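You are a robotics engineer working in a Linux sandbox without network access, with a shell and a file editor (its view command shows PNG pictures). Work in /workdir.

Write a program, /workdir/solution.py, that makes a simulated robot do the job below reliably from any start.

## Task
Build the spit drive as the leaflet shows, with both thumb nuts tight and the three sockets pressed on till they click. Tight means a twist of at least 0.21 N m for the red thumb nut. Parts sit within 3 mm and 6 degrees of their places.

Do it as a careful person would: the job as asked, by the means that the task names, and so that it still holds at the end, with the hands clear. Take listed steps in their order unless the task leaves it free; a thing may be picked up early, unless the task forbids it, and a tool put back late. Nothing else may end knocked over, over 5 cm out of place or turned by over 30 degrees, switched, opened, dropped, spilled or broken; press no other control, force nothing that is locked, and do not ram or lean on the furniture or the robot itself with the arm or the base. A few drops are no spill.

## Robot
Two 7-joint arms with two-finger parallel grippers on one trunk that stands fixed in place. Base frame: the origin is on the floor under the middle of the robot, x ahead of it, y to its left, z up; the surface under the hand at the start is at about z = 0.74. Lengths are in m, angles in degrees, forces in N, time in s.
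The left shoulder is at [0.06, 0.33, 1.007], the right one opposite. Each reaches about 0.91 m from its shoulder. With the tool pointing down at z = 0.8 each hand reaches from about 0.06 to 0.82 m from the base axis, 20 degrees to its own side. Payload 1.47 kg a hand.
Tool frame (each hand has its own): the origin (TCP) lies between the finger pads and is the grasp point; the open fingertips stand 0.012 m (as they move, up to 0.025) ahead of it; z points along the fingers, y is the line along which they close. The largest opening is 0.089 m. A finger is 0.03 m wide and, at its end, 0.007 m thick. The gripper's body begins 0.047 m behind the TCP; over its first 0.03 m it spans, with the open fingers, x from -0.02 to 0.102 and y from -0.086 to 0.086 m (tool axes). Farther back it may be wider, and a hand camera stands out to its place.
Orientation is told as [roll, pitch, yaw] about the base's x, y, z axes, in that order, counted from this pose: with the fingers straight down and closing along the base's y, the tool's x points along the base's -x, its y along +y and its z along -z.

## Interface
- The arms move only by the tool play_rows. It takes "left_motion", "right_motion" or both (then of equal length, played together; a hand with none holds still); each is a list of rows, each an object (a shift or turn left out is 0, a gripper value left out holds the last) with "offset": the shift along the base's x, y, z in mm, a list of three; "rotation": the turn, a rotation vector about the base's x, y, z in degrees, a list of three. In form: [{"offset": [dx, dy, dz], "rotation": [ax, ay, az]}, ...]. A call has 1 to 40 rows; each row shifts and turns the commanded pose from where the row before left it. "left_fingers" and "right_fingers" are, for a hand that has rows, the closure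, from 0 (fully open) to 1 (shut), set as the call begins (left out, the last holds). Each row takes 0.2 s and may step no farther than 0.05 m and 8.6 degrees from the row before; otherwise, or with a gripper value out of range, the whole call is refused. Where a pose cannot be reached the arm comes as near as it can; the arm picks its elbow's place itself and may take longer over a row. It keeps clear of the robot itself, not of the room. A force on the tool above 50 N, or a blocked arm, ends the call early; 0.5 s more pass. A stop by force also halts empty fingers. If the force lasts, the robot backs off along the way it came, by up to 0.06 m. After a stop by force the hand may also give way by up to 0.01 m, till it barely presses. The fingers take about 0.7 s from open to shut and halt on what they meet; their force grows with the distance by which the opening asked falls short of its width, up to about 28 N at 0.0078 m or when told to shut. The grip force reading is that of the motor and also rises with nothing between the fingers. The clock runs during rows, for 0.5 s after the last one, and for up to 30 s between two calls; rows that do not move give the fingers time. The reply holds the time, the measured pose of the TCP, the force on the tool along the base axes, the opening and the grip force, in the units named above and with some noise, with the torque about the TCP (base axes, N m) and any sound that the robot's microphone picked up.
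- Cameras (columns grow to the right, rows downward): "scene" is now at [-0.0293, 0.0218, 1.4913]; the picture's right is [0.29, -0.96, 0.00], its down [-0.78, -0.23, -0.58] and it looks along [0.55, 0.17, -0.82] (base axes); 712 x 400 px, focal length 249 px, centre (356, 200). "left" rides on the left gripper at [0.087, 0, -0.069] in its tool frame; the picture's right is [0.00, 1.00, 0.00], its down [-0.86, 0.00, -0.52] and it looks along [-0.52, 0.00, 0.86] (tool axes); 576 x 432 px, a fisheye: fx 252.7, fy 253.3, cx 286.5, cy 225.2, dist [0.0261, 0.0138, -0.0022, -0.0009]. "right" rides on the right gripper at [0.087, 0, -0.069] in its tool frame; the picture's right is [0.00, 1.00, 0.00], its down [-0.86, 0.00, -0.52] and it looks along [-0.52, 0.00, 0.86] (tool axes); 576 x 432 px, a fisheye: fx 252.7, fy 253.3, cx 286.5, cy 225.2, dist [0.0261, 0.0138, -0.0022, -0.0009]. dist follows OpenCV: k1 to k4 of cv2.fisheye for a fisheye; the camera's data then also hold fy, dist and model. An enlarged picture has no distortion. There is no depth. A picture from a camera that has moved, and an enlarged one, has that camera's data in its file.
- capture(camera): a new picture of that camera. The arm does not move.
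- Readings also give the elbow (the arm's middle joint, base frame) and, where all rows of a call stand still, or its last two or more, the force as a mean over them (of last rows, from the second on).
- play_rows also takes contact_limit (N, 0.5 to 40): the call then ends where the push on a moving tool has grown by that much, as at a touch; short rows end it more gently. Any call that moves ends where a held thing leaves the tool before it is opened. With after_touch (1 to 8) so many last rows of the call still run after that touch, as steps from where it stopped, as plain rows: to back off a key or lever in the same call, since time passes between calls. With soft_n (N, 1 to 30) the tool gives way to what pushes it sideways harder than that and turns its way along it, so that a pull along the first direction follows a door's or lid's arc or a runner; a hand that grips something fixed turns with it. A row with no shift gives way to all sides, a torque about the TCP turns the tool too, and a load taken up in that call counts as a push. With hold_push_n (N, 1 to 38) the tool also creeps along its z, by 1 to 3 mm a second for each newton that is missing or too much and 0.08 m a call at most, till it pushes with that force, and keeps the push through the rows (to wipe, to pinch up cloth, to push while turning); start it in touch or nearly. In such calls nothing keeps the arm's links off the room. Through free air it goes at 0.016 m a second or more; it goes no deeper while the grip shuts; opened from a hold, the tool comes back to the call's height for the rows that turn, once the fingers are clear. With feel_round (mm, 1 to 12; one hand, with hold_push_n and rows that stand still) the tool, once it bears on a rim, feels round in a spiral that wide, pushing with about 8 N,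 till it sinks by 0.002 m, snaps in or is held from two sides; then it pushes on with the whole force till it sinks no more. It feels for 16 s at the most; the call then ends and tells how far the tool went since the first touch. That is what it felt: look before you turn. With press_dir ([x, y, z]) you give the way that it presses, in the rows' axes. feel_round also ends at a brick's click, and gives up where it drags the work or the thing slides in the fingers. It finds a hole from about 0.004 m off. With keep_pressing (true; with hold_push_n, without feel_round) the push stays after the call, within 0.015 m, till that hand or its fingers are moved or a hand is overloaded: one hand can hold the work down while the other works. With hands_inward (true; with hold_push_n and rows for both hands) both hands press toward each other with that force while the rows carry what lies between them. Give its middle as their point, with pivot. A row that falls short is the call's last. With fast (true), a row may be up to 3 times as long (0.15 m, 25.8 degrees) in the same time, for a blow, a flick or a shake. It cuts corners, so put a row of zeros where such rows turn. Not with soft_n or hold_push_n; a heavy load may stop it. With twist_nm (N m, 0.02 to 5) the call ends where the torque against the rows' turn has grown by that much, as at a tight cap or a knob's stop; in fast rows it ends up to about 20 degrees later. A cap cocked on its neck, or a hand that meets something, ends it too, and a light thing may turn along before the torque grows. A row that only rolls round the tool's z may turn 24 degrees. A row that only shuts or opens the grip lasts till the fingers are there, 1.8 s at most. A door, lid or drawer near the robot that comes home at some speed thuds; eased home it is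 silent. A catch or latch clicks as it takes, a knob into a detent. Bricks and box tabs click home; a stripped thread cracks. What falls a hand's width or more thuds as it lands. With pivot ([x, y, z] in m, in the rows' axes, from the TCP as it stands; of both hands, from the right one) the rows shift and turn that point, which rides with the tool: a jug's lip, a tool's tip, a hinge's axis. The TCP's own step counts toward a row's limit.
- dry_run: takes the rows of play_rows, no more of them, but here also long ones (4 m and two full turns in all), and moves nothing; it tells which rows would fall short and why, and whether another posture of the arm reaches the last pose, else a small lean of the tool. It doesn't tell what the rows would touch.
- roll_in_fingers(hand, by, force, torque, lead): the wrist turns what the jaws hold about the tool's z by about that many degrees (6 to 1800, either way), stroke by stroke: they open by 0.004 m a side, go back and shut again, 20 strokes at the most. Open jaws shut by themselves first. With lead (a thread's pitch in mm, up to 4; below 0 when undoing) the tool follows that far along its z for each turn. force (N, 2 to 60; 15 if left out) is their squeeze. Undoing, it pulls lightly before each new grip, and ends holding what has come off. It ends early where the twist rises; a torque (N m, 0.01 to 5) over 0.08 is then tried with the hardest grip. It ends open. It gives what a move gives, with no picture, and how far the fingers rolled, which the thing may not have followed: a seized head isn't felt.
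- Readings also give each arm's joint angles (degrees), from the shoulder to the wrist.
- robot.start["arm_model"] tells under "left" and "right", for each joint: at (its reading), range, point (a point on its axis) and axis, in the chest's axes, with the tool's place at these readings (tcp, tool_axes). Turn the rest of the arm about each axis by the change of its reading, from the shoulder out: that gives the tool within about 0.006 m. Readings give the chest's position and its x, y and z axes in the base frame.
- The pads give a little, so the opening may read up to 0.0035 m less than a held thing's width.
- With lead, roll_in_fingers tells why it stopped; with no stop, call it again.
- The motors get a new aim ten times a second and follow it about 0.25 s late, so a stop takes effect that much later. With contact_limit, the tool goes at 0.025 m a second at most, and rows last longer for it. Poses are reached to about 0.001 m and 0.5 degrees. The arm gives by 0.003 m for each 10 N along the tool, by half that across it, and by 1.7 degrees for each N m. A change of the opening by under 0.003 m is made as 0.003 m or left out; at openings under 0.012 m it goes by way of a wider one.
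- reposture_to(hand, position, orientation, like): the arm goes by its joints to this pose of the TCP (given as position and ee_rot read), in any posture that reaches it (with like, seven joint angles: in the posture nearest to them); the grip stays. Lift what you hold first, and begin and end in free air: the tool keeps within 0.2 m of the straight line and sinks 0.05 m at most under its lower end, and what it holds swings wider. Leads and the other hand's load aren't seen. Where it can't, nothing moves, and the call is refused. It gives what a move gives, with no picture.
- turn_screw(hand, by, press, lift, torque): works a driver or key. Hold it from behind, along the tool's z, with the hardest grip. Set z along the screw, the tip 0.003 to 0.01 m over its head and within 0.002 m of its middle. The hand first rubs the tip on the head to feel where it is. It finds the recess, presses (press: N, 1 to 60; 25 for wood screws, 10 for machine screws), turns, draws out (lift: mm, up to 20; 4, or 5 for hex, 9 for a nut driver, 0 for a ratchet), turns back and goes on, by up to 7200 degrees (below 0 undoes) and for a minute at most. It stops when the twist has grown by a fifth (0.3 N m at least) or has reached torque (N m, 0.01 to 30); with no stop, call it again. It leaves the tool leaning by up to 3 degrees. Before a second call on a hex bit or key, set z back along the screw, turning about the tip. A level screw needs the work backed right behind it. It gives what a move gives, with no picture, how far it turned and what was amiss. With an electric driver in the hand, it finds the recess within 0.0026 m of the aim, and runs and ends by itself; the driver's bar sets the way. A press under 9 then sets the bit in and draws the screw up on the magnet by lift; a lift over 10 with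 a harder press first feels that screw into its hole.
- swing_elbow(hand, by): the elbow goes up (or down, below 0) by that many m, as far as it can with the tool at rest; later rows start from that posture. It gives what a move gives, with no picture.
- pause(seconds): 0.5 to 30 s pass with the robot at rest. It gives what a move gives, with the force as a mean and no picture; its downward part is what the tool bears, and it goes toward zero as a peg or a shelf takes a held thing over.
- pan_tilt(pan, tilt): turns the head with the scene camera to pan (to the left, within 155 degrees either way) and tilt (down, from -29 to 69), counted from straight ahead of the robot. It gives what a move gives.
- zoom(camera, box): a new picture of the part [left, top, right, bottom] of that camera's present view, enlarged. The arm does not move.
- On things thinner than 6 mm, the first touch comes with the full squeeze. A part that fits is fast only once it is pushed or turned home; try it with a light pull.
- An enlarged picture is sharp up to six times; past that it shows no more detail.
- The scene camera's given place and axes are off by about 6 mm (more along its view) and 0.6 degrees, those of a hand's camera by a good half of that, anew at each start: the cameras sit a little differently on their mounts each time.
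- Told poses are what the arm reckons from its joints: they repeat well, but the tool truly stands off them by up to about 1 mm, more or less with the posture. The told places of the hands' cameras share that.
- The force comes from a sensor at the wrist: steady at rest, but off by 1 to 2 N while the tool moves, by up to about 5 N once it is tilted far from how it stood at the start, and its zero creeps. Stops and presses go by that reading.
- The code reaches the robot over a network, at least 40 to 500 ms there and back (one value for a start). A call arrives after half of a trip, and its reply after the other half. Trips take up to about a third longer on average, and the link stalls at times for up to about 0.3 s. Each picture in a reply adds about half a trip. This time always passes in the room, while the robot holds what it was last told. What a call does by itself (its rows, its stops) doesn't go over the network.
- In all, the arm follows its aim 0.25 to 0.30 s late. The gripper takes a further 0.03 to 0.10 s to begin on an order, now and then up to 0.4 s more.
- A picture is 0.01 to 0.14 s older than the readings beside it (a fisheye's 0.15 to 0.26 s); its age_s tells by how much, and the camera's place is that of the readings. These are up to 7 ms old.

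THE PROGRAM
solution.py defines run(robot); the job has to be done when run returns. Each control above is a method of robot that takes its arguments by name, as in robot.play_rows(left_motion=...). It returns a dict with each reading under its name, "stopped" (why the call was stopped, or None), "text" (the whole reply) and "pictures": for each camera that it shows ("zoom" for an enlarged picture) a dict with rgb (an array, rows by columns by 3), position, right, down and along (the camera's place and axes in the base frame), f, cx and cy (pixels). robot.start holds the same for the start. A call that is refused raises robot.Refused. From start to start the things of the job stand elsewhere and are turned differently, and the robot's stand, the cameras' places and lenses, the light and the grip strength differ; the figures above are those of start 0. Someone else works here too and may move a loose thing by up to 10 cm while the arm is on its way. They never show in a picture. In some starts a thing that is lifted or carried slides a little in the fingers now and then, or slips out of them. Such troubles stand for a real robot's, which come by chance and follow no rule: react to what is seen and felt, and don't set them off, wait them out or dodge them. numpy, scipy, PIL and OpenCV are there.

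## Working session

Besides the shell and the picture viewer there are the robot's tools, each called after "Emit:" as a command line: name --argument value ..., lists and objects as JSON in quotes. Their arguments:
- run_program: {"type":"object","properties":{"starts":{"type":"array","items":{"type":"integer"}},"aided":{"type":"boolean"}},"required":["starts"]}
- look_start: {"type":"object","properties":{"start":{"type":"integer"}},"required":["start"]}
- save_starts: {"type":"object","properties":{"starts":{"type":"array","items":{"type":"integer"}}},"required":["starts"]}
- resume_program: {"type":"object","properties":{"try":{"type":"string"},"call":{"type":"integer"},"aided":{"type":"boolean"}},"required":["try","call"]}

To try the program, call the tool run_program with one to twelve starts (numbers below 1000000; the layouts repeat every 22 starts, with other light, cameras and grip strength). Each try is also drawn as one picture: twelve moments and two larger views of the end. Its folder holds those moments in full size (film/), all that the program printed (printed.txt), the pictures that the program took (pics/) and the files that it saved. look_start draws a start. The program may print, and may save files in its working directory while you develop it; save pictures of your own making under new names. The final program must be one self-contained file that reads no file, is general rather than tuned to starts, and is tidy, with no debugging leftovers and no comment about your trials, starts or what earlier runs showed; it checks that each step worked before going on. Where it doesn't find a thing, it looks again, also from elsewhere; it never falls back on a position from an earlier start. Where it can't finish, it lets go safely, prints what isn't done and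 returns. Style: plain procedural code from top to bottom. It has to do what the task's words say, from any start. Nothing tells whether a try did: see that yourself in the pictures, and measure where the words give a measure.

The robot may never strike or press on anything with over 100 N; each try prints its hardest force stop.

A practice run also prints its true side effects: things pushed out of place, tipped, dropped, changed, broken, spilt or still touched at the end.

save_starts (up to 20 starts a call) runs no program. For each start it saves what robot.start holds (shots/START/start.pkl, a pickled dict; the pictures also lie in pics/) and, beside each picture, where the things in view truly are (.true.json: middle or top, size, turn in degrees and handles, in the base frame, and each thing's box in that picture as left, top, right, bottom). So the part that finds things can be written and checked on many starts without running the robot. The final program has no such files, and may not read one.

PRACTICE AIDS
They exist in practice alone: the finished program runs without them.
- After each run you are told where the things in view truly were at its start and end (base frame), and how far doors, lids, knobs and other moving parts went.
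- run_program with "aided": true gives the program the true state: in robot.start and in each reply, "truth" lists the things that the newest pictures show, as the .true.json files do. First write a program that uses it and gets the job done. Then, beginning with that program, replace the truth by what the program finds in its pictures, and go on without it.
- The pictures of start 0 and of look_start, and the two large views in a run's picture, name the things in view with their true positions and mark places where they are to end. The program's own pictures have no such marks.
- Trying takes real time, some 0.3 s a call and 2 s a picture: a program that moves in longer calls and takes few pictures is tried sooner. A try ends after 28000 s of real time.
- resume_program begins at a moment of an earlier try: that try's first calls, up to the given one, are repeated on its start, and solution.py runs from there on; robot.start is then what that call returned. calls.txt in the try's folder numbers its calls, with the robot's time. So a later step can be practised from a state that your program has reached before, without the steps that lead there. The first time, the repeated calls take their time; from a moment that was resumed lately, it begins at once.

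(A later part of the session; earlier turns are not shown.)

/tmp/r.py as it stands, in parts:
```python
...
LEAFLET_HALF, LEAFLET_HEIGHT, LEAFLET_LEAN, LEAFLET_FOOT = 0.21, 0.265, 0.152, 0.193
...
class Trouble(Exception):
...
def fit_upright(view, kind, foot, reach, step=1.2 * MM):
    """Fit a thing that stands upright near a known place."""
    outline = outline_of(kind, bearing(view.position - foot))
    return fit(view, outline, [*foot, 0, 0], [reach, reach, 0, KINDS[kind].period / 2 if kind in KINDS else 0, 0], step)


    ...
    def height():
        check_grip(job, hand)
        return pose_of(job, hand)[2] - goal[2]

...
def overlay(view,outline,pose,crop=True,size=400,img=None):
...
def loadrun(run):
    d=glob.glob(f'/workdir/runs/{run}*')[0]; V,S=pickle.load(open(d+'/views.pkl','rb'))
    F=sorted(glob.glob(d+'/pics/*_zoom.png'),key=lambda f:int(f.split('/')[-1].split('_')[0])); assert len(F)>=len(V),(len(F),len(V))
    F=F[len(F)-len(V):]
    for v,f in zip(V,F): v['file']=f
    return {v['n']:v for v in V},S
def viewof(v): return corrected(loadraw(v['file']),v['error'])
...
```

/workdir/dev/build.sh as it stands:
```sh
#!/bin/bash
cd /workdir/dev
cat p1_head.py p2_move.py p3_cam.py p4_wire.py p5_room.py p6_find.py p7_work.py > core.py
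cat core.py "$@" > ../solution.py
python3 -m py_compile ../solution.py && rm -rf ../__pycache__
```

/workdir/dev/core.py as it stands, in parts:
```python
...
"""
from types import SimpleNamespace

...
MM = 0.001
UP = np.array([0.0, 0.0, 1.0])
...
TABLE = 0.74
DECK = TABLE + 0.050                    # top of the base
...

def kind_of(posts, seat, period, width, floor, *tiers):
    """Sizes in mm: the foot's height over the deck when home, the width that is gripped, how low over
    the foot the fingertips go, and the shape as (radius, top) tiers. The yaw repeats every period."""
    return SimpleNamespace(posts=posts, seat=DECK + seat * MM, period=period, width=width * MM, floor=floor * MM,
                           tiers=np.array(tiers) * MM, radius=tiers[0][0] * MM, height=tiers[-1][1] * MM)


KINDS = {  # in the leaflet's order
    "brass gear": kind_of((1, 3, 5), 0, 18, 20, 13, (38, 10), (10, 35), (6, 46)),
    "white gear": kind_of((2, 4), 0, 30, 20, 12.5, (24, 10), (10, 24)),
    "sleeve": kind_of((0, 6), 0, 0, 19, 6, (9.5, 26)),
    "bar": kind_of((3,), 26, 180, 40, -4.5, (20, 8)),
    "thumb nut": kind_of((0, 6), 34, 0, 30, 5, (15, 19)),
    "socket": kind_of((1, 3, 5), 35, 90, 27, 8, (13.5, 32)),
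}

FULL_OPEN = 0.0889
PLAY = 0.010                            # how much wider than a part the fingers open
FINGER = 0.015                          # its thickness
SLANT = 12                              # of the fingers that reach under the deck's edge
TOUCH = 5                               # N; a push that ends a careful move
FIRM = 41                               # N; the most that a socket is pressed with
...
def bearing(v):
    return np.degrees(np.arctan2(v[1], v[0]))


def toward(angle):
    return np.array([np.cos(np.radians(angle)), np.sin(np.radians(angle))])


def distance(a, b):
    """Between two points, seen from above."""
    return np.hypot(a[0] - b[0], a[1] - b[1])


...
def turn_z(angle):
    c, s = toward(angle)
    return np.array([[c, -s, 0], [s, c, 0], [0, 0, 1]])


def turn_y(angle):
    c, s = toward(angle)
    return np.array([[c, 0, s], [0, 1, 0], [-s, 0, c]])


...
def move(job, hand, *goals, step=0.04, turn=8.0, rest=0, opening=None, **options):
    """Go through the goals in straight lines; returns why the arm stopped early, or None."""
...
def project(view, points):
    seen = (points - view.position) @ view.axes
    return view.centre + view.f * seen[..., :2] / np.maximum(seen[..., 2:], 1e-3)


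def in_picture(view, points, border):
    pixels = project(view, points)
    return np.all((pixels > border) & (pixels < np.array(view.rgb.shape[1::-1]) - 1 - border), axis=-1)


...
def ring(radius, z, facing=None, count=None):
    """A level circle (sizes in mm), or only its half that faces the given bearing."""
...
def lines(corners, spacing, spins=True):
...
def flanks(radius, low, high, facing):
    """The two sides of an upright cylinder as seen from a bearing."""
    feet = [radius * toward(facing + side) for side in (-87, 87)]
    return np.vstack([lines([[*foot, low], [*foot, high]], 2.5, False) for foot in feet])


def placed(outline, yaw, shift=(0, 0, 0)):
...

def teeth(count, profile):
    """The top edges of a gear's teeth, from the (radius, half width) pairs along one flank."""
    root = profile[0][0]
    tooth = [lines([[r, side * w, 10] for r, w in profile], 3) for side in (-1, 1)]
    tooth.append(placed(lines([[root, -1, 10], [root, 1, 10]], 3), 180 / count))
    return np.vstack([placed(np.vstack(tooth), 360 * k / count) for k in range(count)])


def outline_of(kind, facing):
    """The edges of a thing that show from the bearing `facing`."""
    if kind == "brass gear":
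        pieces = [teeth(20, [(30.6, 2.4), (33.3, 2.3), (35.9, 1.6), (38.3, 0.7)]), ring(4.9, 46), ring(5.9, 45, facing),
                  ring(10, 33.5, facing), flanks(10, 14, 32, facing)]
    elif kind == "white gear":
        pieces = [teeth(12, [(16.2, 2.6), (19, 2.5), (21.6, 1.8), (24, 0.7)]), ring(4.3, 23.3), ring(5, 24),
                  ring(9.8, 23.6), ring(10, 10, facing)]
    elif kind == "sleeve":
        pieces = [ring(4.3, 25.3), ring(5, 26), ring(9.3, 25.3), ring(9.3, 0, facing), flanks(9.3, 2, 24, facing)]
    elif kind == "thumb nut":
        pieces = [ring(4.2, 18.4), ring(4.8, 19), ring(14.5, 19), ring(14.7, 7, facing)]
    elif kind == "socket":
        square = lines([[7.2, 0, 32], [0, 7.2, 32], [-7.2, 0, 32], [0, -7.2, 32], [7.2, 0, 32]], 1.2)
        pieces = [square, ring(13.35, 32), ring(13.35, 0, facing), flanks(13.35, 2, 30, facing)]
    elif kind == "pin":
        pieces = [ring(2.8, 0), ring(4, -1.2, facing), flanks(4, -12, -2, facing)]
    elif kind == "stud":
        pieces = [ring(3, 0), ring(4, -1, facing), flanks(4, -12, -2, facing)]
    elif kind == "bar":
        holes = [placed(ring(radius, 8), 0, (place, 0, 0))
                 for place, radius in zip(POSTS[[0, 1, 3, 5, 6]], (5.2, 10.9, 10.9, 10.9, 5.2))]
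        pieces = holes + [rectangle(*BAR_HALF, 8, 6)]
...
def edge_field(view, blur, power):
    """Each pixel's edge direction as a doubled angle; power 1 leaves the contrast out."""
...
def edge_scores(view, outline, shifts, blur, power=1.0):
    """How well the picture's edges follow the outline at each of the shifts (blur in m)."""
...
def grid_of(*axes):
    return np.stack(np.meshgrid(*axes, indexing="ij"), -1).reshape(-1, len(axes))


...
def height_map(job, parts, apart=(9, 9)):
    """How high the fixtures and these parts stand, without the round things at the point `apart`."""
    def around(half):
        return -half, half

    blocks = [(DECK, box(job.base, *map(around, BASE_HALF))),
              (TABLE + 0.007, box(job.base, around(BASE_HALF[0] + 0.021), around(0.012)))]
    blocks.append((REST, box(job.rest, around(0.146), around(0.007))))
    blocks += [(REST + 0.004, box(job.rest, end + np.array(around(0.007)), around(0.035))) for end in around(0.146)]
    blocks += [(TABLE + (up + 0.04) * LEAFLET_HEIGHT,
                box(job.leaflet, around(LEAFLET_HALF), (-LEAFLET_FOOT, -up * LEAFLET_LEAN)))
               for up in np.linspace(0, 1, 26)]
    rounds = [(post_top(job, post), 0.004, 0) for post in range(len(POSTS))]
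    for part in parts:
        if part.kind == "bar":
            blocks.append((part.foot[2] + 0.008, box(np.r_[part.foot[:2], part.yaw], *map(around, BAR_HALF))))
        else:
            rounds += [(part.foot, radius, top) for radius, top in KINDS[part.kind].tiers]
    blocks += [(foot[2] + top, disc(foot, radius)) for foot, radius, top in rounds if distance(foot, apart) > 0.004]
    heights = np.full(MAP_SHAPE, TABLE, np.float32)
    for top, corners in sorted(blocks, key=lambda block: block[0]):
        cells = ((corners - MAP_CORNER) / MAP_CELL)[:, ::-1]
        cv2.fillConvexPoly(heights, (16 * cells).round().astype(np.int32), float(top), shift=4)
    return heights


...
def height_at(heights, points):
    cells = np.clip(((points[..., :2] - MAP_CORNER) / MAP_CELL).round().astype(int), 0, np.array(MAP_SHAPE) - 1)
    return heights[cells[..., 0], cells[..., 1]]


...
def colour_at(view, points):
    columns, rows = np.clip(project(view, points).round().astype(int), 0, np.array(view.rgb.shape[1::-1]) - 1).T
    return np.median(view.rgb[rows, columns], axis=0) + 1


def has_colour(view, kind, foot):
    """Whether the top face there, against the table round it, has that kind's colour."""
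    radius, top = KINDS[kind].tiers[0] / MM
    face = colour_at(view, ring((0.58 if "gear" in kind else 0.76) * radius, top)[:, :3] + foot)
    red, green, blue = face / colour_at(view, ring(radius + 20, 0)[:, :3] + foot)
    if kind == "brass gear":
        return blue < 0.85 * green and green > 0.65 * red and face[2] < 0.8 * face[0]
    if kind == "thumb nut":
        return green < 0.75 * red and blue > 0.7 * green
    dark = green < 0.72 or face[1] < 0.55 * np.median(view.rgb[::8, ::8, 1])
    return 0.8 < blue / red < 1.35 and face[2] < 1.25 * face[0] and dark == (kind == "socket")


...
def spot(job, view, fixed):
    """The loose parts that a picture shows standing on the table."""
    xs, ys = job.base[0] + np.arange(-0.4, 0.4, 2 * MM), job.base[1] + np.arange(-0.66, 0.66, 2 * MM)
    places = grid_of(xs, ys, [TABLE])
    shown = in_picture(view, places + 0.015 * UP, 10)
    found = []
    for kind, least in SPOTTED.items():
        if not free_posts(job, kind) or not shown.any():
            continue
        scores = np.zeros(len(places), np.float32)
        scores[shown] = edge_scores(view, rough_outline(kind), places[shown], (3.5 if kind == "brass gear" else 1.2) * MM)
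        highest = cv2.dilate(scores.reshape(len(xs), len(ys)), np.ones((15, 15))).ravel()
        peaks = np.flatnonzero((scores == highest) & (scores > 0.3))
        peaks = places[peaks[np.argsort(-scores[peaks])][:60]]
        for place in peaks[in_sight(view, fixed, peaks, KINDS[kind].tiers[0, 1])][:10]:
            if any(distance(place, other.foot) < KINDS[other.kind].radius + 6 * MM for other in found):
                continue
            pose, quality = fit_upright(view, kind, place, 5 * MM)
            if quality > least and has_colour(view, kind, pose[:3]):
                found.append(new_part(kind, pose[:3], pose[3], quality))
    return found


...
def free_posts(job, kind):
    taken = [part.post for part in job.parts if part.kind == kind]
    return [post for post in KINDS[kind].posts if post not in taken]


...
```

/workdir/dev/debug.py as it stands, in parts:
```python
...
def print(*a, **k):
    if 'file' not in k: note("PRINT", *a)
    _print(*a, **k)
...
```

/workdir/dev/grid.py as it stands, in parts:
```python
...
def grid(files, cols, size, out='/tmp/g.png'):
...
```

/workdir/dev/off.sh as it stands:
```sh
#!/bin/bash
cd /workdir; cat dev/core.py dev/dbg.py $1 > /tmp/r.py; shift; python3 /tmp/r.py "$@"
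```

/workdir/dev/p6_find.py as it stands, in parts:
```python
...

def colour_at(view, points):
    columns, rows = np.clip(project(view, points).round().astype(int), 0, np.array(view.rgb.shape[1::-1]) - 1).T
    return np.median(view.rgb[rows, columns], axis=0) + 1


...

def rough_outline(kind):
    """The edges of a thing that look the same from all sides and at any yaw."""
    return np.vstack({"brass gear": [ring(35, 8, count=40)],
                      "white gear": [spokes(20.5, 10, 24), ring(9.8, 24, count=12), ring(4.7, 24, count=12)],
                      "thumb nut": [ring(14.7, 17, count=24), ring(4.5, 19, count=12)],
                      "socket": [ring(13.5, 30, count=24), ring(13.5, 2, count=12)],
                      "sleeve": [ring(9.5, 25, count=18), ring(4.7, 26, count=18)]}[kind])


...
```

View /tmp/g.png

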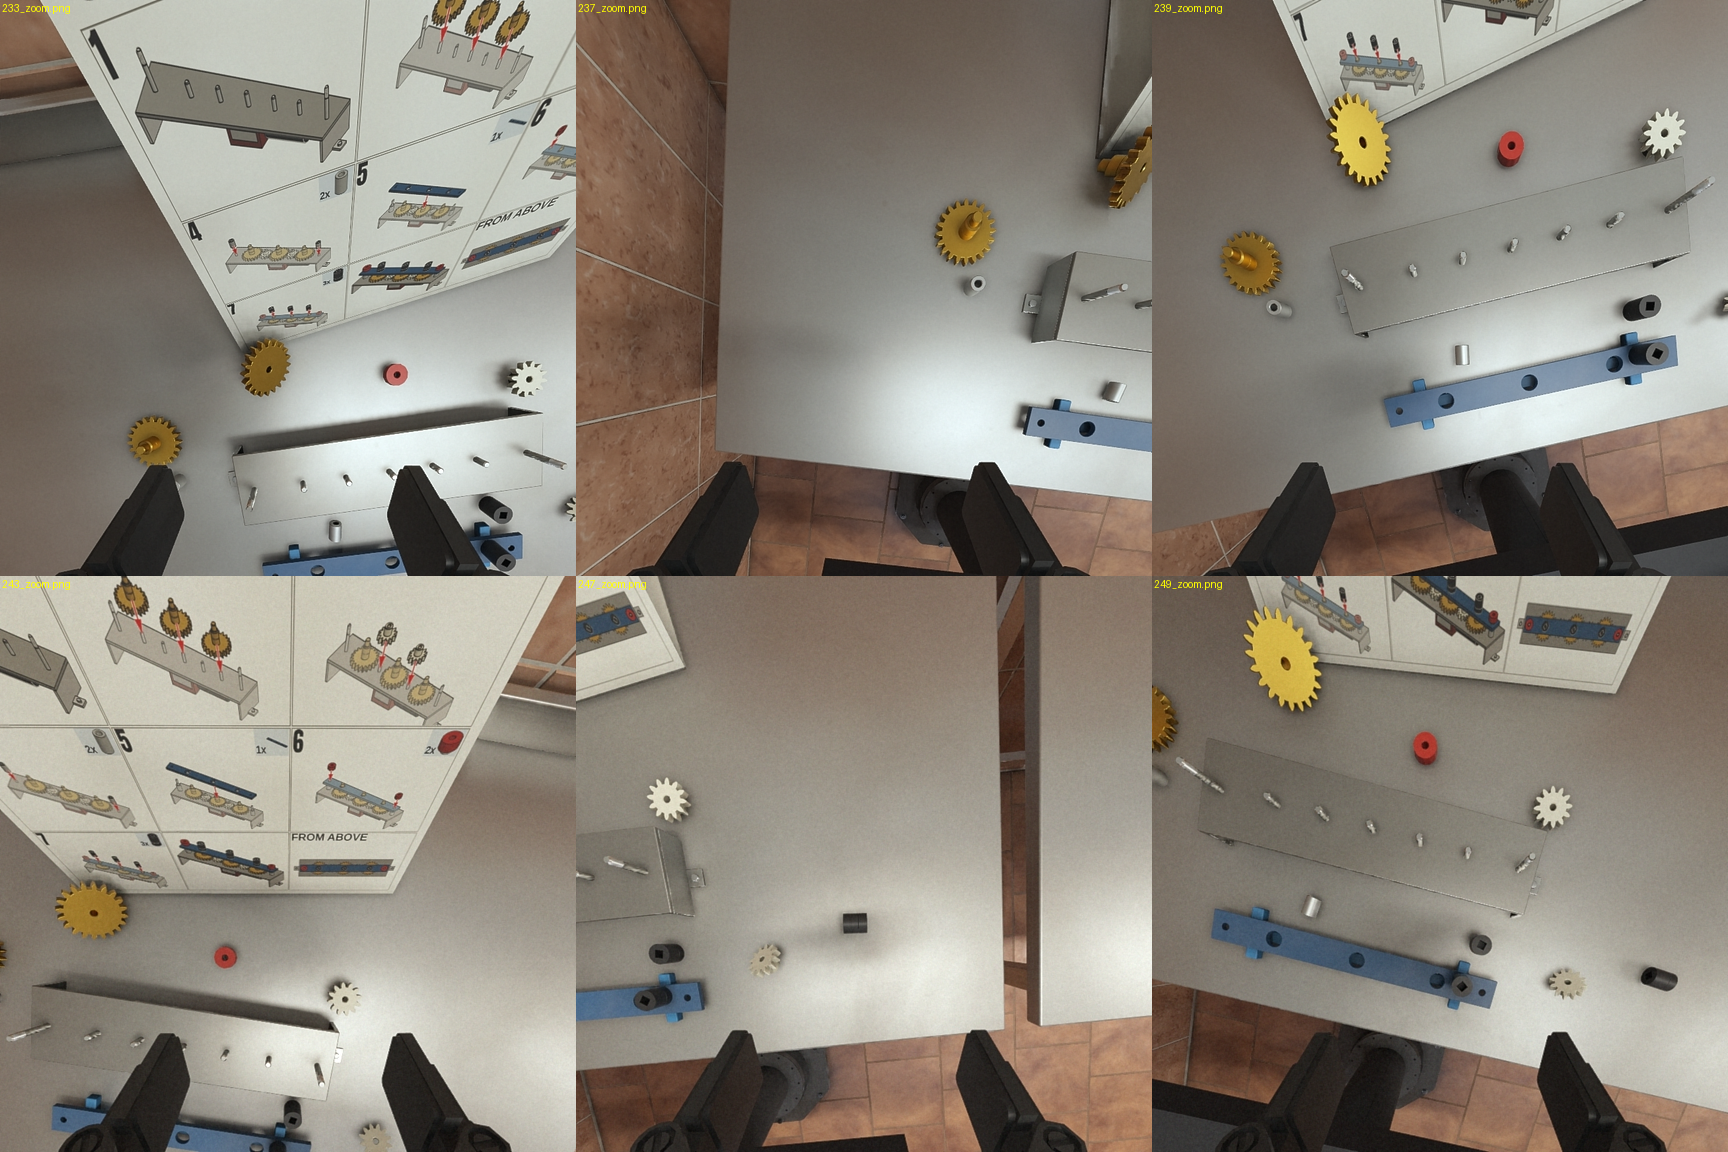

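```bash
cd /workdir/dev; cp core.py core_v2.py; python3 - <<'EOF'
s=open('p1_head.py').read()
old=s[s.index('def kind_of('):s.index('FULL_OPEN = ')]
new='''def kind_of(posts, seat, period, width, floor, *tiers):
    """Sizes in mm: the foot's height over the deck when home, the width that is gripped, how low over
    the foot the fingertips go, and the shape as (radius, bottom, top) tiers. The yaw repeats every period."""
    radius, bottom, top = MM * np.array(max(tiers))
    return SimpleNamespace(posts=posts, seat=DECK + seat * MM, period=period, width=width * MM, floor=floor * MM,
                           tiers=np.array(tiers) * MM, height=tiers[-1][2] * MM,
                           radius=radius, waist=(bottom + top) / 2, face=top)


KINDS = {  # in the leaflet's order
    "brass gear": kind_of((1, 3, 5), 0, 18, 20, 13, (38, 0, 10), (10, 10, 35), (6, 35, 46)),
    "white gear": kind_of((2, 4), 0, 30, 20, 12.5, (24, 0, 10), (10, 10, 24)),
    "sleeve": kind_of((0, 6), 0, 0, 19, 6, (9.5, 0, 26)),
    "bar": kind_of((3,), 26, 180, 40, -4.5, (20, 0, 8)),
    "thumb nut": kind_of((0, 6), 34, 0, 30, 5, (9, 0, 7), (15, 7, 19)),
    "socket": kind_of((1, 3, 5), 35, 90, 27, 8, (13.5, 0, 32)),
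}
TEETH = {"brass gear": (20, [(30.6, 2.4), (33.3, 2.3), (35.9, 1.6), (38.3, 0.7)]),   # count, and (radius, half width)
         "white gear": (12, [(16.2, 2.6), (19, 2.5), (21.6, 1.8), (24, 0.7)])}       # along a flank, in mm

'''
s=s.replace(old,new)
s=s.replace("from types import SimpleNamespace","from functools import lru_cache\nfrom types import SimpleNamespace")
open('p1_head.py','w').write(s)

s=open('p4_wire.py').read()
s=s.replace('''def teeth(count, profile):
    """The top edges of a gear's teeth, from the (radius, half width) pairs along one flank."""
    root = profile[0][0]
''','''@lru_cache
def teeth(kind):
    """The top edges of a gear's teeth."""
    count, profile = TEETH[kind]
    root = profile[0][0]
''')
s=s.replace("teeth(20, [(30.6, 2.4), (33.3, 2.3), (35.9, 1.6), (38.3, 0.7)])","teeth(kind)").replace("teeth(12, [(16.2, 2.6), (19, 2.5), (21.6, 1.8), (24, 0.7)])","teeth(kind)")
s=s.replace('''teeth(kind), ring(4.9, 46), ring(5.9, 45, facing),
                  ring(10, 33.5, facing), flanks(10, 14, 32, facing)]''','''teeth(kind), ring(4.9, 46), ring(5.9, 45, facing), ring(10, 33.5, facing), flanks(10, 14, 32, facing)]''')
s=s.replace('''teeth(kind), ring(4.3, 23.3), ring(5, 24),
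                  ring(9.8, 23.6), ring(10, 10, facing)]''','''teeth(kind), ring(4.3, 23.3), ring(5, 24), ring(9.8, 23.6), ring(10, 10, facing)]''')
s=s.replace('''        square = lines([[7.2, 0, 32], [0, 7.2, 32], [-7.2, 0, 32], [0, -7.2, 32], [7.2, 0, 32]], 1.2)
        pieces = [square, ring(13.35, 32)''','''        pieces = [square_hole(), ring(13.35, 32)''')
s=s.replace('''def outline_of(kind, facing):''','''def square_hole():
    return lines([[7.2, 0, 32], [0, 7.2, 32], [-7.2, 0, 32], [0, -7.2, 32], [7.2, 0, 32]], 1.2)


def outline_of(kind, facing):''')
open('p4_wire.py','w').write(s)

s=open('p5_room.py').read()
s=s.replace("for radius, top in KINDS[part.kind].tiers]","for radius, _, top in KINDS[part.kind].tiers]")
open('p5_room.py','w').write(s)

s=open('p6_find.py').read()
old=s[s.index('def has_colour('):s.index('    if kind == "brass gear":\n        return blue')]
new='''def has_colour(view, kind, points, middle, radius):
    """Whether the points, against the table on a ring round them, have that kind's colour."""
    face = colour_at(view, points)
    red, green, blue = face / colour_at(view, ring(radius / MM, 0)[:, :3] + middle)
'''
s=s.replace(old,new)
s=s.replace("KINDS[kind].tiers[0, 1])][:10]:","spec.face)][:10]:")
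s=s.replace('''        if not free_posts(job, kind) or not shown.any():
            continue
''','''        if not free_posts(job, kind) or not shown.any():
            continue
        spec = KINDS[kind]
        face = ring((0.58 if kind in TEETH else 0.76) * spec.radius / MM, spec.face / MM)[:, :3]
''')
s=s.replace("has_colour(view, kind, pose[:3]):","has_colour(view, kind, pose[:3] + face, pose[:3], spec.radius + 0.02):")
open('p6_find.py','w').write(s)
EOF
cat > p6b_stray.py <<'EOF'


# ---------------------------------------------------------------- parts that have fallen
# A stray is a part in any attitude: its middle is that of its widest tier, and its axes turn it about that.

@lru_cache
def solid(kind):
    """Points all over the faces of a part's tiers, about its middle."""
    rings = [ring(radius, z, count=int(radius + 3)) for outer, *ends in KINDS[kind].tiers / MM
             for z in ends for radius in np.arange(outer, 0, -8)]
    return np.vstack(rings)[:, :3] - KINDS[kind].waist * UP


@lru_cache
def rims(kind, from_above, rough):
    """A part's edges that are there from whatever side it is seen."""
    spec = KINDS[kind]
    pieces = [ring(radius - 0.15, z) for radius, *ends in spec.tiers[kind in TEETH:] / MM for z in ends]
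    if kind in TEETH:
        face = 10 * from_above
        pieces.append(ring(0.9 * spec.radius / MM, face) if rough else placed(teeth(kind), 0, (face - 10) * MM * UP))
    if kind == "socket":
        pieces += [square_hole(), ring(6.3, 0), ring(13.35, 11)]
    else:
        pieces += [ring(4.6, 0), ring(4.6, spec.height / MM)]
    return np.vstack(pieces)[::2 if rough else 1]


def stray_outline(kind, axes, eye, rough=False):
    """The edges of a stray, about its middle, that show from the direction of the eye."""
    spec, eye = KINDS[kind], eye @ axes / np.linalg.norm(eye)
    sparse = int((2 if rough else 1) / max(np.hypot(*eye[:2]), 0.1))
    sides = [flanks(*tier, bearing(eye))[sparse // 2::sparse] for tier in spec.tiers[kind in TEETH:] / MM]
    outline = np.vstack([rims(kind, eye[2] > 0, rough)] + sides)
    rays = outline[:, None, :3] + np.geomspace(MM, 0.06, 16)[:, None] * eye
    off_axis, heights = np.hypot(rays[..., 0], rays[..., 1]), rays[..., 2]
    for radius, bottom, top in spec.tiers:
        shown = ~((off_axis < 0.96 * radius) & (heights > bottom) & (heights < top)).any(1)
        outline, off_axis, heights = outline[shown], off_axis[shown], heights[shown]
    return np.c_[(outline[:, :3] - spec.waist * UP) @ axes.T, outline[:, 3:6] @ axes.T]


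def stray_scores(views, kind, middles, axes, blur, rough=False):
    eyes = [view.position - middles.mean(0) for view in views]
    return np.mean([edge_scores(view, stray_outline(kind, axes, eye, rough), middles, blur, 1.0 if rough else 0.8)
                    for view, eye in zip(views, eyes)], axis=0)


def rough_step(kind):
    return 0.002 + KINDS[kind].radius / 12


def guess_strays(job, views, kind, heights, places):
    """For each attitude the place, among these near ones, where a part that rests so best fits the pictures."""
    attitudes = [turn_z(azimuth) @ turn_y(lean) for lean in np.arange(0, 181, 22.5)
                 for azimuth in np.linspace(0, 360, 1 + int(17 * toward(lean)[1]), endpoint=False)]
    guesses = []
    for axes in attitudes:
        points = solid(kind) @ axes.T
        middles = np.c_[places, (height_at(heights, places[:, None] + points[:, :2]) - points[:, 2]).max(1)]
        scores = stray_scores(views, kind, middles, axes, 0.55 * rough_step(kind), rough=True)
        guesses.append(SimpleNamespace(kind=kind, middle=middles[scores.argmax()], axes=axes, quality=scores.max()))
    return sorted(guesses, key=lambda guess: -guess.quality)


def fit_stray(views, guess):
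    """Improve a guess in all six ways that a part can move."""
    kind, middle, axes = guess.kind, guess.middle, guess.axes
    ways, spec = grid_of(*[(0, -1, 1)] * 3), KINDS[kind]
    spins = [turn_z(spin) for spin in np.linspace(0, spec.period, 5, endpoint=False)]
    for step in MM * np.array([2.5, 2, 1.5, 1.5, 1, 1, 0.5]):
        leans = Rotation.from_rotvec(ways[::3] * 1.5 * step / (spec.radius + 0.006)).as_matrix()
        for turns in (spins, leans):
            middles = middle + step * ways
            scores = np.array([stray_scores(views, kind, middles, axes @ turn, 0.5 * step) for turn in turns])
            i, j = np.unravel_index(scores.argmax(), scores.shape)
            middle, axes = middles[j], axes @ turns[i]
        spins = [turn_z(spin * spec.period * step / 0.01) for spin in (0, -1, 1)]
    eyes = [view.position - middle for view in views]
    quality = np.mean([edge_scores(view, stray_outline(kind, axes, eye), middle[None], 0.25 * MM) for view, eye in zip(views, eyes)])
    return SimpleNamespace(kind=kind, middle=middle, axes=axes, quality=quality)


def stray_places(job, kind, middle, reach):
    """Places round a point, but for those of the parts that are known."""
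    steps = np.arange(-reach, reach, rough_step(kind))
    places = middle[:2] + grid_of(steps, steps)
    for part in job.parts:
        if part.kind != "bar":
            places = places[distance(places.T, part.foot) > (KINDS[kind].radius if part.kind == kind else 0.012)]
    return places


def looks_right(view, stray):
    inside = stray.middle + 0.7 * solid(stray.kind) @ stray.axes.T
    return has_colour(view, stray.kind, inside, np.r_[stray.middle[:2], TABLE], KINDS[stray.kind].radius + 0.045)


def spot_strays(job, view, kind):
    """What a picture shows that could be a stray of that kind, the likeliest first."""
    heights, guesses = height_map(job, job.parts), []
    field = edge_field(view, 1, 1.0)
    busy = cv2.blur(np.hypot(field[..., 0], field[..., 1]), (15, 15))
    for tile in job.base[:2] + grid_of(np.arange(-0.36, 0.37, 0.08), np.arange(-0.68, 0.69, 0.08)):
        places = stray_places(job, kind, tile, 0.04)
        tops = np.c_[places, height_at(heights, places) + 0.012]
        shown = in_picture(view, tops, 8) & (tops[:, 2] < DECK + 0.06)
        columns, rows = project(view, tops[shown]).astype(int).T
        places = places[shown][busy[rows, columns] > 0.3]
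        if len(places):
            guesses += [guess for guess in guess_strays(job, [view], kind, heights, places)[:4] if looks_right(view, guess)][:2]
    strays = [fit_stray([view], guess) for guess in sorted(guesses, key=lambda guess: -guess.quality)[:8]]
    return sorted(strays, key=lambda stray: -stray.quality), guesses
EOF
sed -i 's/p6_find.py p7_work.py/p6_find.py p6b_stray.py p7_work.py/' build.sh; ./build.sh debug.py
cat > t_stray.py <<'EOF'
def note(*a): pass
def draw(view,s,size=200):
    o=stray_outline(s.kind,s.axes,view.position-s.middle)
    o=np.c_[o,np.zeros(len(o))]
    im=overlay(view,o,np.r_[s.middle,0],size=size)
    cv2.putText(im,f"{s.quality:.2f} L{np.degrees(np.arccos(s.axes[2,2])):.0f} z{s.middle[2]*1000:.0f}",(2,14),0,0.5,(255,0,255),1)
    return im
V,S=loadrun('021_start14')
job=SimpleNamespace(**pickle.loads(S[max(S)]))
job.parts=[p for p in job.parts if p.kind=='bar']
n=int(sys.argv[1]); view=viewof(V[n]); ims=[]
for kind in ('brass gear','white gear','sleeve','thumb nut','socket'):
    t=time.time(); strays,g=spot_strays(job,view,kind)
    print(kind,round(time.time()-t,1),'s',len(g),np.sort([x.quality for x in g])[::-1][:8])
    for s in strays[:8]: print('   ',(s.middle*1000).round(),round(np.degrees(np.arccos(s.axes[2,2]))),round(s.quality,2))
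    ims+=[draw(view,s) for s in strays[:8]]+[np.zeros((200,200,3),np.uint8)]*(8-len(strays[:8]))
grid(ims,8,200)
EOF
./off.sh dev/t_stray.py 212
```

```text
brass gear 17.4 s 18 [0.66 0.63 0.47 0.44 0.43 0.42 0.34 0.32]
    [248. 146. 780.] 127 0.75
    [377. 119. 780.] 69 0.74
    [377. 200. 780.] 69 0.72
    [233. 134. 760.] 53 0.68
    [377.  69. 780.] 110 0.54
    [377. 126. 780.] 111 0.54
    [377. 182. 780.] 110 0.53
    [667. 275. 772.] 92 0.33
white gear 13.2 s 102 [0.75 0.72 0.65 0.64 0.62 0.58 0.56 0.55]
    [ 857. -176.  821.] 137 0.85
    [ 372. -228.  764.] 69 0.81
    [ 858. -228.  799.] 79 0.77
    [ 384. -523.  765.] 111 0.75
    [ 384. -535.  766.] 69 0.69
    [ 668. -167.  816.] 67 0.65
    [ 509. -288.  753.] 134 0.36
    [ 506. -286.  755.] 137 0.36
sleeve 9.6 s 89 [0.71 0.71 0.7  0.7  0.7  0.69 0.68 0.66]
    [ 877. -198.  793.] 45 0.79
    [ 363. -206.  762.] 70 0.75
    [ 362. -469.  759.] 110 0.71
    [ 362. -469.  759.] 70 0.71
    [ 362. -469.  759.] 70 0.71
    [ 362. -469.  759.] 110 0.71
    [ 866. -167.  799.] 135 0.67
    [ 869. -154.  795.] 135 0.65
thumb nut 13.8 s 2 [0.93 0.83]
    [746. -22. 753.] 5 0.93
    [747. -21. 751.] 5 0.93
socket 11.7 s 52 [0.76 0.73 0.73 0.71 0.7  0.7  0.67 0.66]
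    [ 529. -155.  756.] 167 0.84
    [ 467. -140.  770.] 169 0.82
    [ 528. -152.  765.] 168 0.82
    [ 529. -148.  755.] 167 0.79
    [ 544. -416.  748.] 89 0.78
    [ 544. -416.  748.] 90 0.77
    [ 544. -419.  745.] 89 0.75
    [ 544. -417.  747.] 89 0.75
```

View /tmp/g.png

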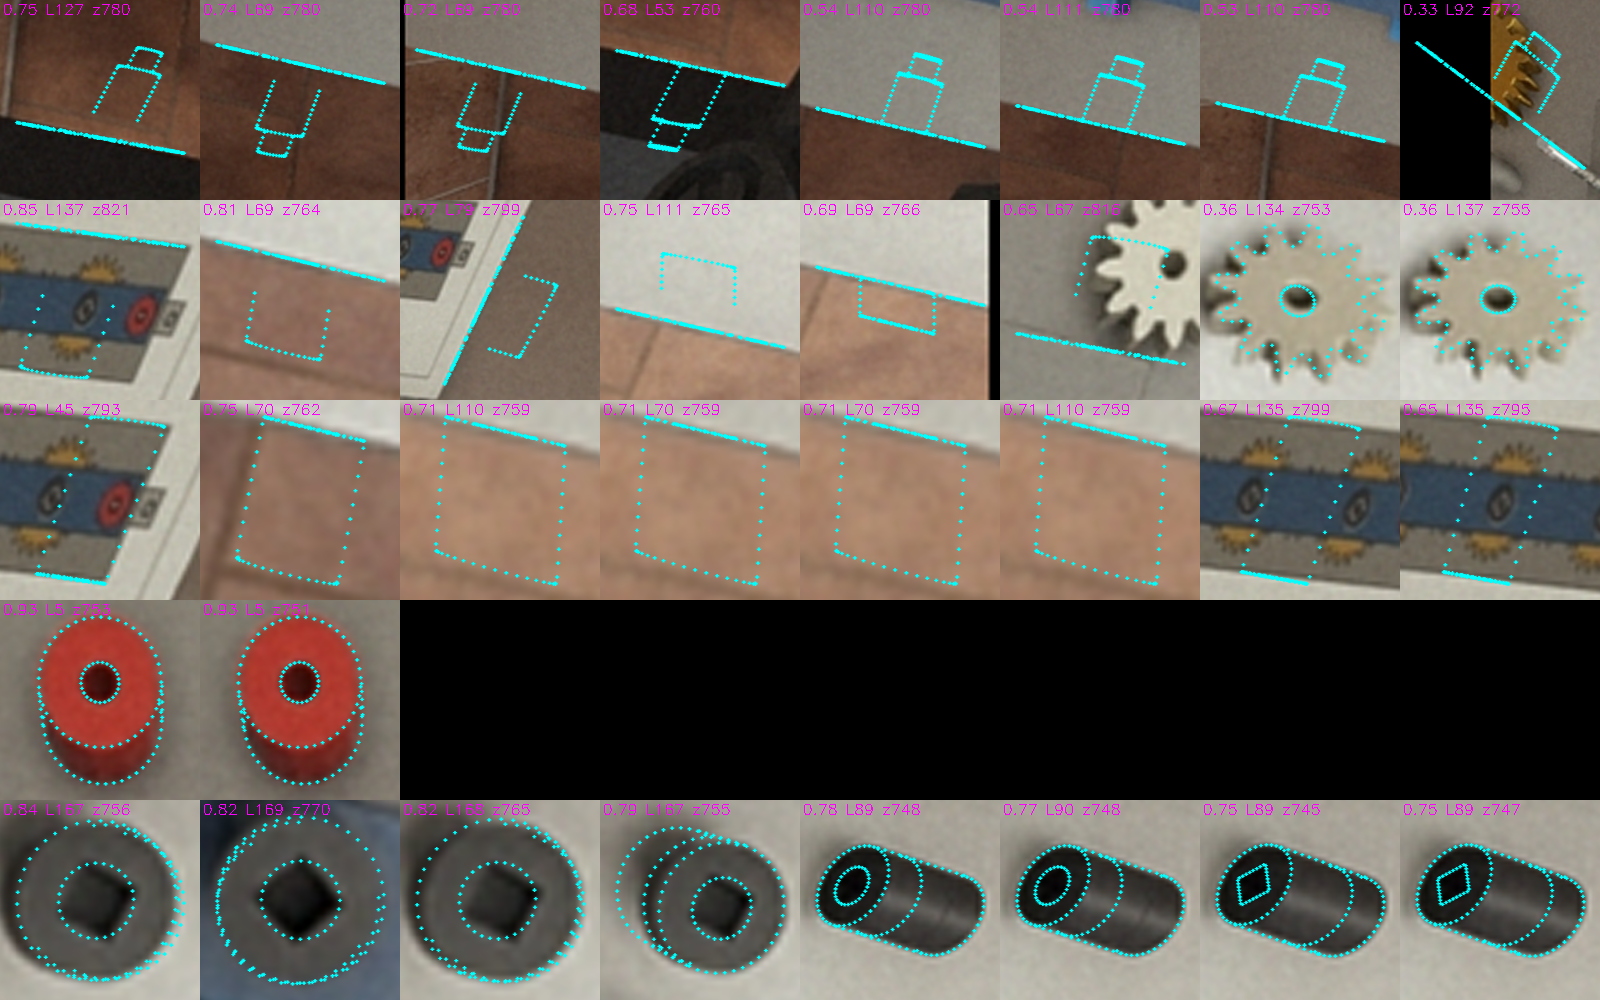

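```bash
cd /workdir/dev; cat > /tmp/a.py <<'EOF'
NAME = {"large brass gear": "brass gear", "small white gear": "white gear", "spacer sleeve": "sleeve", "red thumb nut": "thumb nut", "black spit socket": "socket"}
from collections import defaultdict
D=defaultdict(list)
for d in sorted(glob.glob('/workdir/runs/01[679]_*'))+['/workdir/runs/013_start4']:
    try: V,S=loadrun(d.split('/')[-1])
    except Exception as e: print(d,e); continue
    for n,v in V.items():
        if n>52 or not v['truth']: continue
        view=viewof(v)
        if view.f>600 and v['camera']!='scene': continue
        for t in v['truth']:
            if t['name'] in NAME and t['foot_top_z'][0]<0.745:
                k=NAME[t['name']]; m=np.r_[t['centre'][:2],TABLE+KINDS[k].waist]
                if v['camera']=='scene' or not in_picture(view,m,40): continue
                if np.linalg.norm(m-view.position)>0.42: continue
                pose,q=fit_upright(view,k,np.r_[m[:2],TABLE],0.008)
                if q<0.4: continue
                m[:2]=pose[:2]
                face=colour_at(view,m+0.7*solid(k)); ar=colour_at(view,ring(KINDS[k].radius/MM+45,0)[:,:3]+np.r_[m[:2],TABLE])
                D[k].append(np.r_[face[1]/face[0],face[2]/face[1],face[2]/face[0],face[1]/ar[1]])
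                D['table'].append(np.r_[ar[1]/ar[0],ar[2]/ar[1],ar[2]/ar[0],1])
for k,x in D.items():
    print(k,len(x)); print(np.percentile(x,[0,3,50,97,100],axis=0).T)
EOF
./off.sh /tmp/a.py
```

```text
thumb nut 98
[[0.33 0.36 0.47 0.77 0.99]
 [0.83 0.85 0.91 0.99 0.99]
 [0.28 0.3  0.42 0.74 0.95]
 [0.2  0.22 0.47 0.65 1.08]]
table 471
[[0.78 0.9  1.   1.05 1.21]
 [0.8  0.87 0.95 1.01 1.14]
 [0.67 0.79 0.95 1.06 1.3 ]
 [1.   1.   1.   1.   1.  ]]
sleeve 81
[[0.89 0.93 1.   1.05 1.06]
 [0.84 0.85 0.94 0.99 1.  ]
 [0.76 0.82 0.93 1.04 1.06]
 [0.41 0.43 0.97 1.17 1.23]]
white gear 78
[[0.88 0.91 1.   1.04 1.05]
 [0.78 0.83 0.9  0.95 0.96]
 [0.69 0.76 0.89 0.99 1.  ]
 [0.65 0.67 1.03 1.31 1.36]]
socket 114
[[0.9  0.94 0.98 1.05 1.07]
 [0.86 0.88 0.95 1.02 1.04]
 [0.77 0.84 0.93 1.06 1.09]
 [0.14 0.16 0.4  0.52 0.56]]
brass gear 100
[[0.64 0.66 0.76 0.9  0.97]
 [0.27 0.29 0.34 0.55 0.69]
 [0.19 0.2  0.26 0.47 0.67]
 [0.67 0.72 0.85 1.11 1.18]]
```

```bash
cd /workdir/dev; python3 - <<'EOF'
s=open('p6_find.py').read()
old=s[s.index('def colour_at('):s.index('def rough_outline(')]
new='''def colours_round(view, middles, radius):
    """The median red, green and blue on level circles."""
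    pixels = project(view, middles[..., None, :] + ring(radius / MM, 0, count=24)[:, :3])
    pixels = np.clip(pixels.round().astype(int), 0, np.array(view.rgb.shape[1::-1]) - 1)
    return np.median(view.rgb[pixels[..., 1], pixels[..., 0]], axis=-2).T + 1


def has_colour(view, kind, middles, share):
    """Whether the picture has that kind's colour round these points, at a share of the kind's radius."""
    red, green, blue = colours_round(view, middles, share * KINDS[kind].radius)
    table = colours_round(view, middles, KINDS[kind].radius + 0.035)[1]
    if kind == "brass gear":
        return blue < 0.66 * green
    if kind == "thumb nut":
        return (green < 0.72 * red) & (blue > 0.78 * green)
    dark = (green < 0.72 * table) | (green < 0.55 * np.median(view.rgb[::8, ::8, 1]))
    grey = (green > 0.8 * red) & (blue > 0.64 * red) & (blue < 1.25 * red)
    return grey & (dark if kind == "socket" else green > 0.38 * table)


'''
s=s.replace(old,new)
s=s.replace('''        face = ring((0.58 if kind in TEETH else 0.76) * spec.radius / MM, spec.face / MM)[:, :3]
''','')
s=s.replace("has_colour(view, kind, pose[:3] + face, pose[:3], spec.radius + 0.02):","has_colour(view, kind, pose[:3] + spec.face * UP, 0.58 if kind in TEETH else 0.76):")
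open('p6_find.py','w').write(s)
EOF
git -C /workdir status >/dev/null 2>&1; python3 - <<'EOF'
s=open('/workdir/dev/core_v2.py').read()
print(s[s.index('def has_colour'):s.index('def rough_outline')])
EOF
cat > p6b_stray.py <<'EOF'


# ---------------------------------------------------------------- parts that have fallen
# A stray is a part in any attitude: its middle is that of its widest tier, and its axes turn it about that.

@lru_cache
def solid(kind):
    """Points all over the faces of a part's tiers, about its middle."""
    rings = [ring(radius, z, count=int(radius + 3)) for outer, *ends in KINDS[kind].tiers / MM
             for z in ends for radius in np.arange(outer, 0, -8)]
    return np.vstack(rings)[:, :3] - KINDS[kind].waist * UP


@lru_cache
def rims(kind, from_above, rough):
    """A part's edges that are there from whatever side it is seen."""
    spec = KINDS[kind]
    pieces = [ring(radius - 0.15, z) for radius, *ends in spec.tiers[kind in TEETH:] / MM for z in ends]
    if kind in TEETH:
        face = 10 * from_above
        pieces.append(ring(0.9 * spec.radius / MM, face) if rough else placed(teeth(kind), 0, (face - 10) * MM * UP))
    if kind == "socket":
        pieces += [ring(6.3, 32) if rough else square_hole(), ring(6.3, 0)] + [ring(13.35, 11)] * (not rough)
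    else:
        pieces += [ring(4.6, 0), ring(4.6, spec.height / MM)]
    return np.vstack(pieces)


def stray_outline(kind, axes, eye, rough):
    """The edges of a stray, about its middle, that show from the direction of the eye, evenly spaced as seen."""
    spec, eye = KINDS[kind], eye @ axes / np.linalg.norm(eye)
    sides = [flanks(*tier, bearing(eye)) for tier in spec.tiers[kind in TEETH:] / MM]
    outline = np.vstack([rims(kind, eye[2] > 0, rough)] + sides)
    rays = outline[:, None, :3] + np.geomspace(MM, 0.06, 16)[:, None] * eye
    off_axis, heights = np.hypot(rays[..., 0], rays[..., 1]), rays[..., 2]
    inside = [(off_axis < 0.96 * radius) & (heights > bottom) & (heights < top) for radius, bottom, top in spec.tiers]
    outline = outline[~np.any(inside, axis=(0, 2))]
    seen = outline[:, :3] @ (turn_z(bearing(eye)) @ turn_y(np.degrees(np.arccos(eye[2]))))[:, :2]
    outline = outline[np.unique((seen / (0.004 if rough else 0.0025)).round() @ [1, 1000], return_index=True)[1]]
    return np.c_[(outline[:, :3] - spec.waist * UP) @ axes.T, outline[:, 3:6] @ axes.T]


def stray_scores(views, kind, middles, axes, blur, power, rough=False):
    """How well the pictures show a stray at each of the places."""
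    outlines = [stray_outline(kind, axes, view.position - middles.mean(0), rough) for view in views]
    return np.mean([edge_scores(view, outline, middles, blur, power) for view, outline in zip(views, outlines)], axis=0)


def rough_step(kind):
    return 0.002 + KINDS[kind].radius / 12


def guess_strays(views, kind, heights, places):
    """For each attitude the place, of these near ones, where a part that rests so best fits the pictures."""
    spec = KINDS[kind]
    under = height_at(heights, places[:, None] + solid(kind)[:, :2])
    uneven = np.ptp(under, axis=1) > 3 * MM
    guesses = []
    for lean in np.arange(0, 181, 22.5):
        spots = places if lean in (0, 90, 180) or lean == 135 and kind in TEETH else places[uneven]
        for azimuth in np.linspace(0, 360, 1 + int(19 * toward(lean)[1]), endpoint=False)[:99 * len(spots)]:
            axes = turn_z(azimuth) @ turn_y(lean)
            points = solid(kind) @ axes.T
            middles = np.c_[spots, (height_at(heights, spots[:, None] + points[:, :2]) - points[:, 2]).max(1)]
            scores = stray_scores(views, kind, middles, axes, 0.55 * rough_step(kind), 1.0, rough=True)
            guesses.append(SimpleNamespace(kind=kind, middle=middles[scores.argmax()], axes=axes, quality=scores.max()))
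    return sorted(guesses, key=lambda guess: -guess.quality)


def fit_stray(views, guess):
    """Improve a guess in all the ways that a part can move; one picture doesn't tell its height."""
    kind, middle, axes, spec = guess.kind, guess.middle, guess.axes, KINDS[guess.kind]
    ways = grid_of((0, -1, 1), (0, -1, 1), (0, -1, 1) if len(views) > 1 else [0])
    spins = np.linspace(0, spec.period, 6, endpoint=False)
    for step in MM * np.array([2, 2, 1.5, 1.5, 1, 1, 0.5]):
        leans = Rotation.from_rotvec(grid_of((0, -1, 1), (0, -1, 1), [0]) * 1.5 * step / (spec.radius + 0.006)).as_matrix()
        for turns in ([turn_z(spin) for spin in spins], leans):
            middles = middle + step * ways
            scores = np.array([stray_scores(views, kind, middles, axes @ turn, 0.5 * step, 0.8) for turn in turns])
            i, j = np.unravel_index(scores.argmax(), scores.shape)
            middle, axes = middles[j], axes @ turns[i]
        spins = np.array([0, -1, 1]) * spec.period * step / 0.012
    quality = stray_scores(views, kind, middle[None], axes, 0.25 * MM, 1.0)[0]
    return SimpleNamespace(kind=kind, middle=middle, axes=axes, quality=quality)


def stray_places(job, view, kind, heights, middle, reach):
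    """Places round a point where a picture has edges and that kind's colour, and no known thing is."""
    steps = np.arange(-reach, reach, rough_step(kind))
    places = middle[:2] + grid_of(steps, steps)
    places = np.c_[places, height_at(heights, places) + 0.012]
    across, back = ((places - np.r_[job.leaflet[:2], 0]) @ turn_z(job.leaflet[2])).T[:2]
    places = places[in_picture(view, places, 8) & ((abs(across) > LEAFLET_HALF) | (back > 0))]
    for part in job.parts:
        if part.kind != "bar":
            places = places[distance(places.T, part.foot) > (KINDS[kind].radius if part.kind == kind else 0.012)]
    if not len(places):
        return places[:, :2]
    field = edge_field(view, 1, 1.0)
    pixels = project(view, places[:, None] + ring(0.8 * KINDS[kind].radius / MM, 0)[:, :3]).astype(np.float32)
    edgy = np.linalg.norm(cv2.remap(field, pixels, None, cv2.INTER_NEAREST), axis=2).mean(1) > 0.25
    return places[edgy & has_colour(view, kind, places, 0.5), :2]


def spot_strays(job, view, kind):
    """What a picture shows that could be a stray of that kind, the likeliest first."""
    heights, guesses = height_map(job, job.parts), []
    for tile in job.base[:2] + grid_of(np.arange(-0.36, 0.37, 0.06), np.arange(-0.66, 0.67, 0.06)):
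        places = stray_places(job, view, kind, heights, tile, 0.03)
        if len(places):
            guesses += guess_strays([view], kind, heights, places)[:1]
    strays = [fit_stray([view], guess) for guess in sorted(guesses, key=lambda guess: -guess.quality)[:8]]
    return sorted(strays, key=lambda stray: -stray.quality), guesses
EOF
./build.sh debug.py; sed -i 's/view.position-s.middle)/view.position-s.middle,False)/' t_stray.py; ./off.sh dev/t_stray.py 212 | grep -v "^   "
```

```text
def has_colour(view, kind, foot):
    """Whether the top face there, against the table round it, has that kind's colour."""
    radius, top = KINDS[kind].tiers[0] / MM
    face = colour_at(view, ring((0.58 if "gear" in kind else 0.76) * radius, top)[:, :3] + foot)
    red, green, blue = face / colour_at(view, ring(radius + 20, 0)[:, :3] + foot)
    if kind == "brass gear":
        return blue < 0.85 * green and green > 0.65 * red and face[2] < 0.8 * face[0]
    if kind == "thumb nut":
        return green < 0.75 * red and blue > 0.7 * green
    dark = green < 0.72 or face[1] < 0.55 * np.median(view.rgb[::8, ::8, 1])
    return 0.8 < blue / red < 1.35 and face[2] < 1.25 * face[0] and dark == (kind == "socket")



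brass gear 1.5 s 6 [0.34 0.32 0.25 0.2  0.18 0.14]
white gear 12.0 s 115 [0.72 0.69 0.69 0.67 0.66 0.65 0.65 0.65]
sleeve 6.2 s 114 [0.65 0.6  0.59 0.58 0.57 0.56 0.55 0.54]
thumb nut 2.1 s 19 [0.93 0.87 0.38 0.35 0.34 0.3  0.28 0.28]
socket 3.0 s 42 [0.88 0.7  0.68 0.63 0.55 0.55 0.53 0.51]
```

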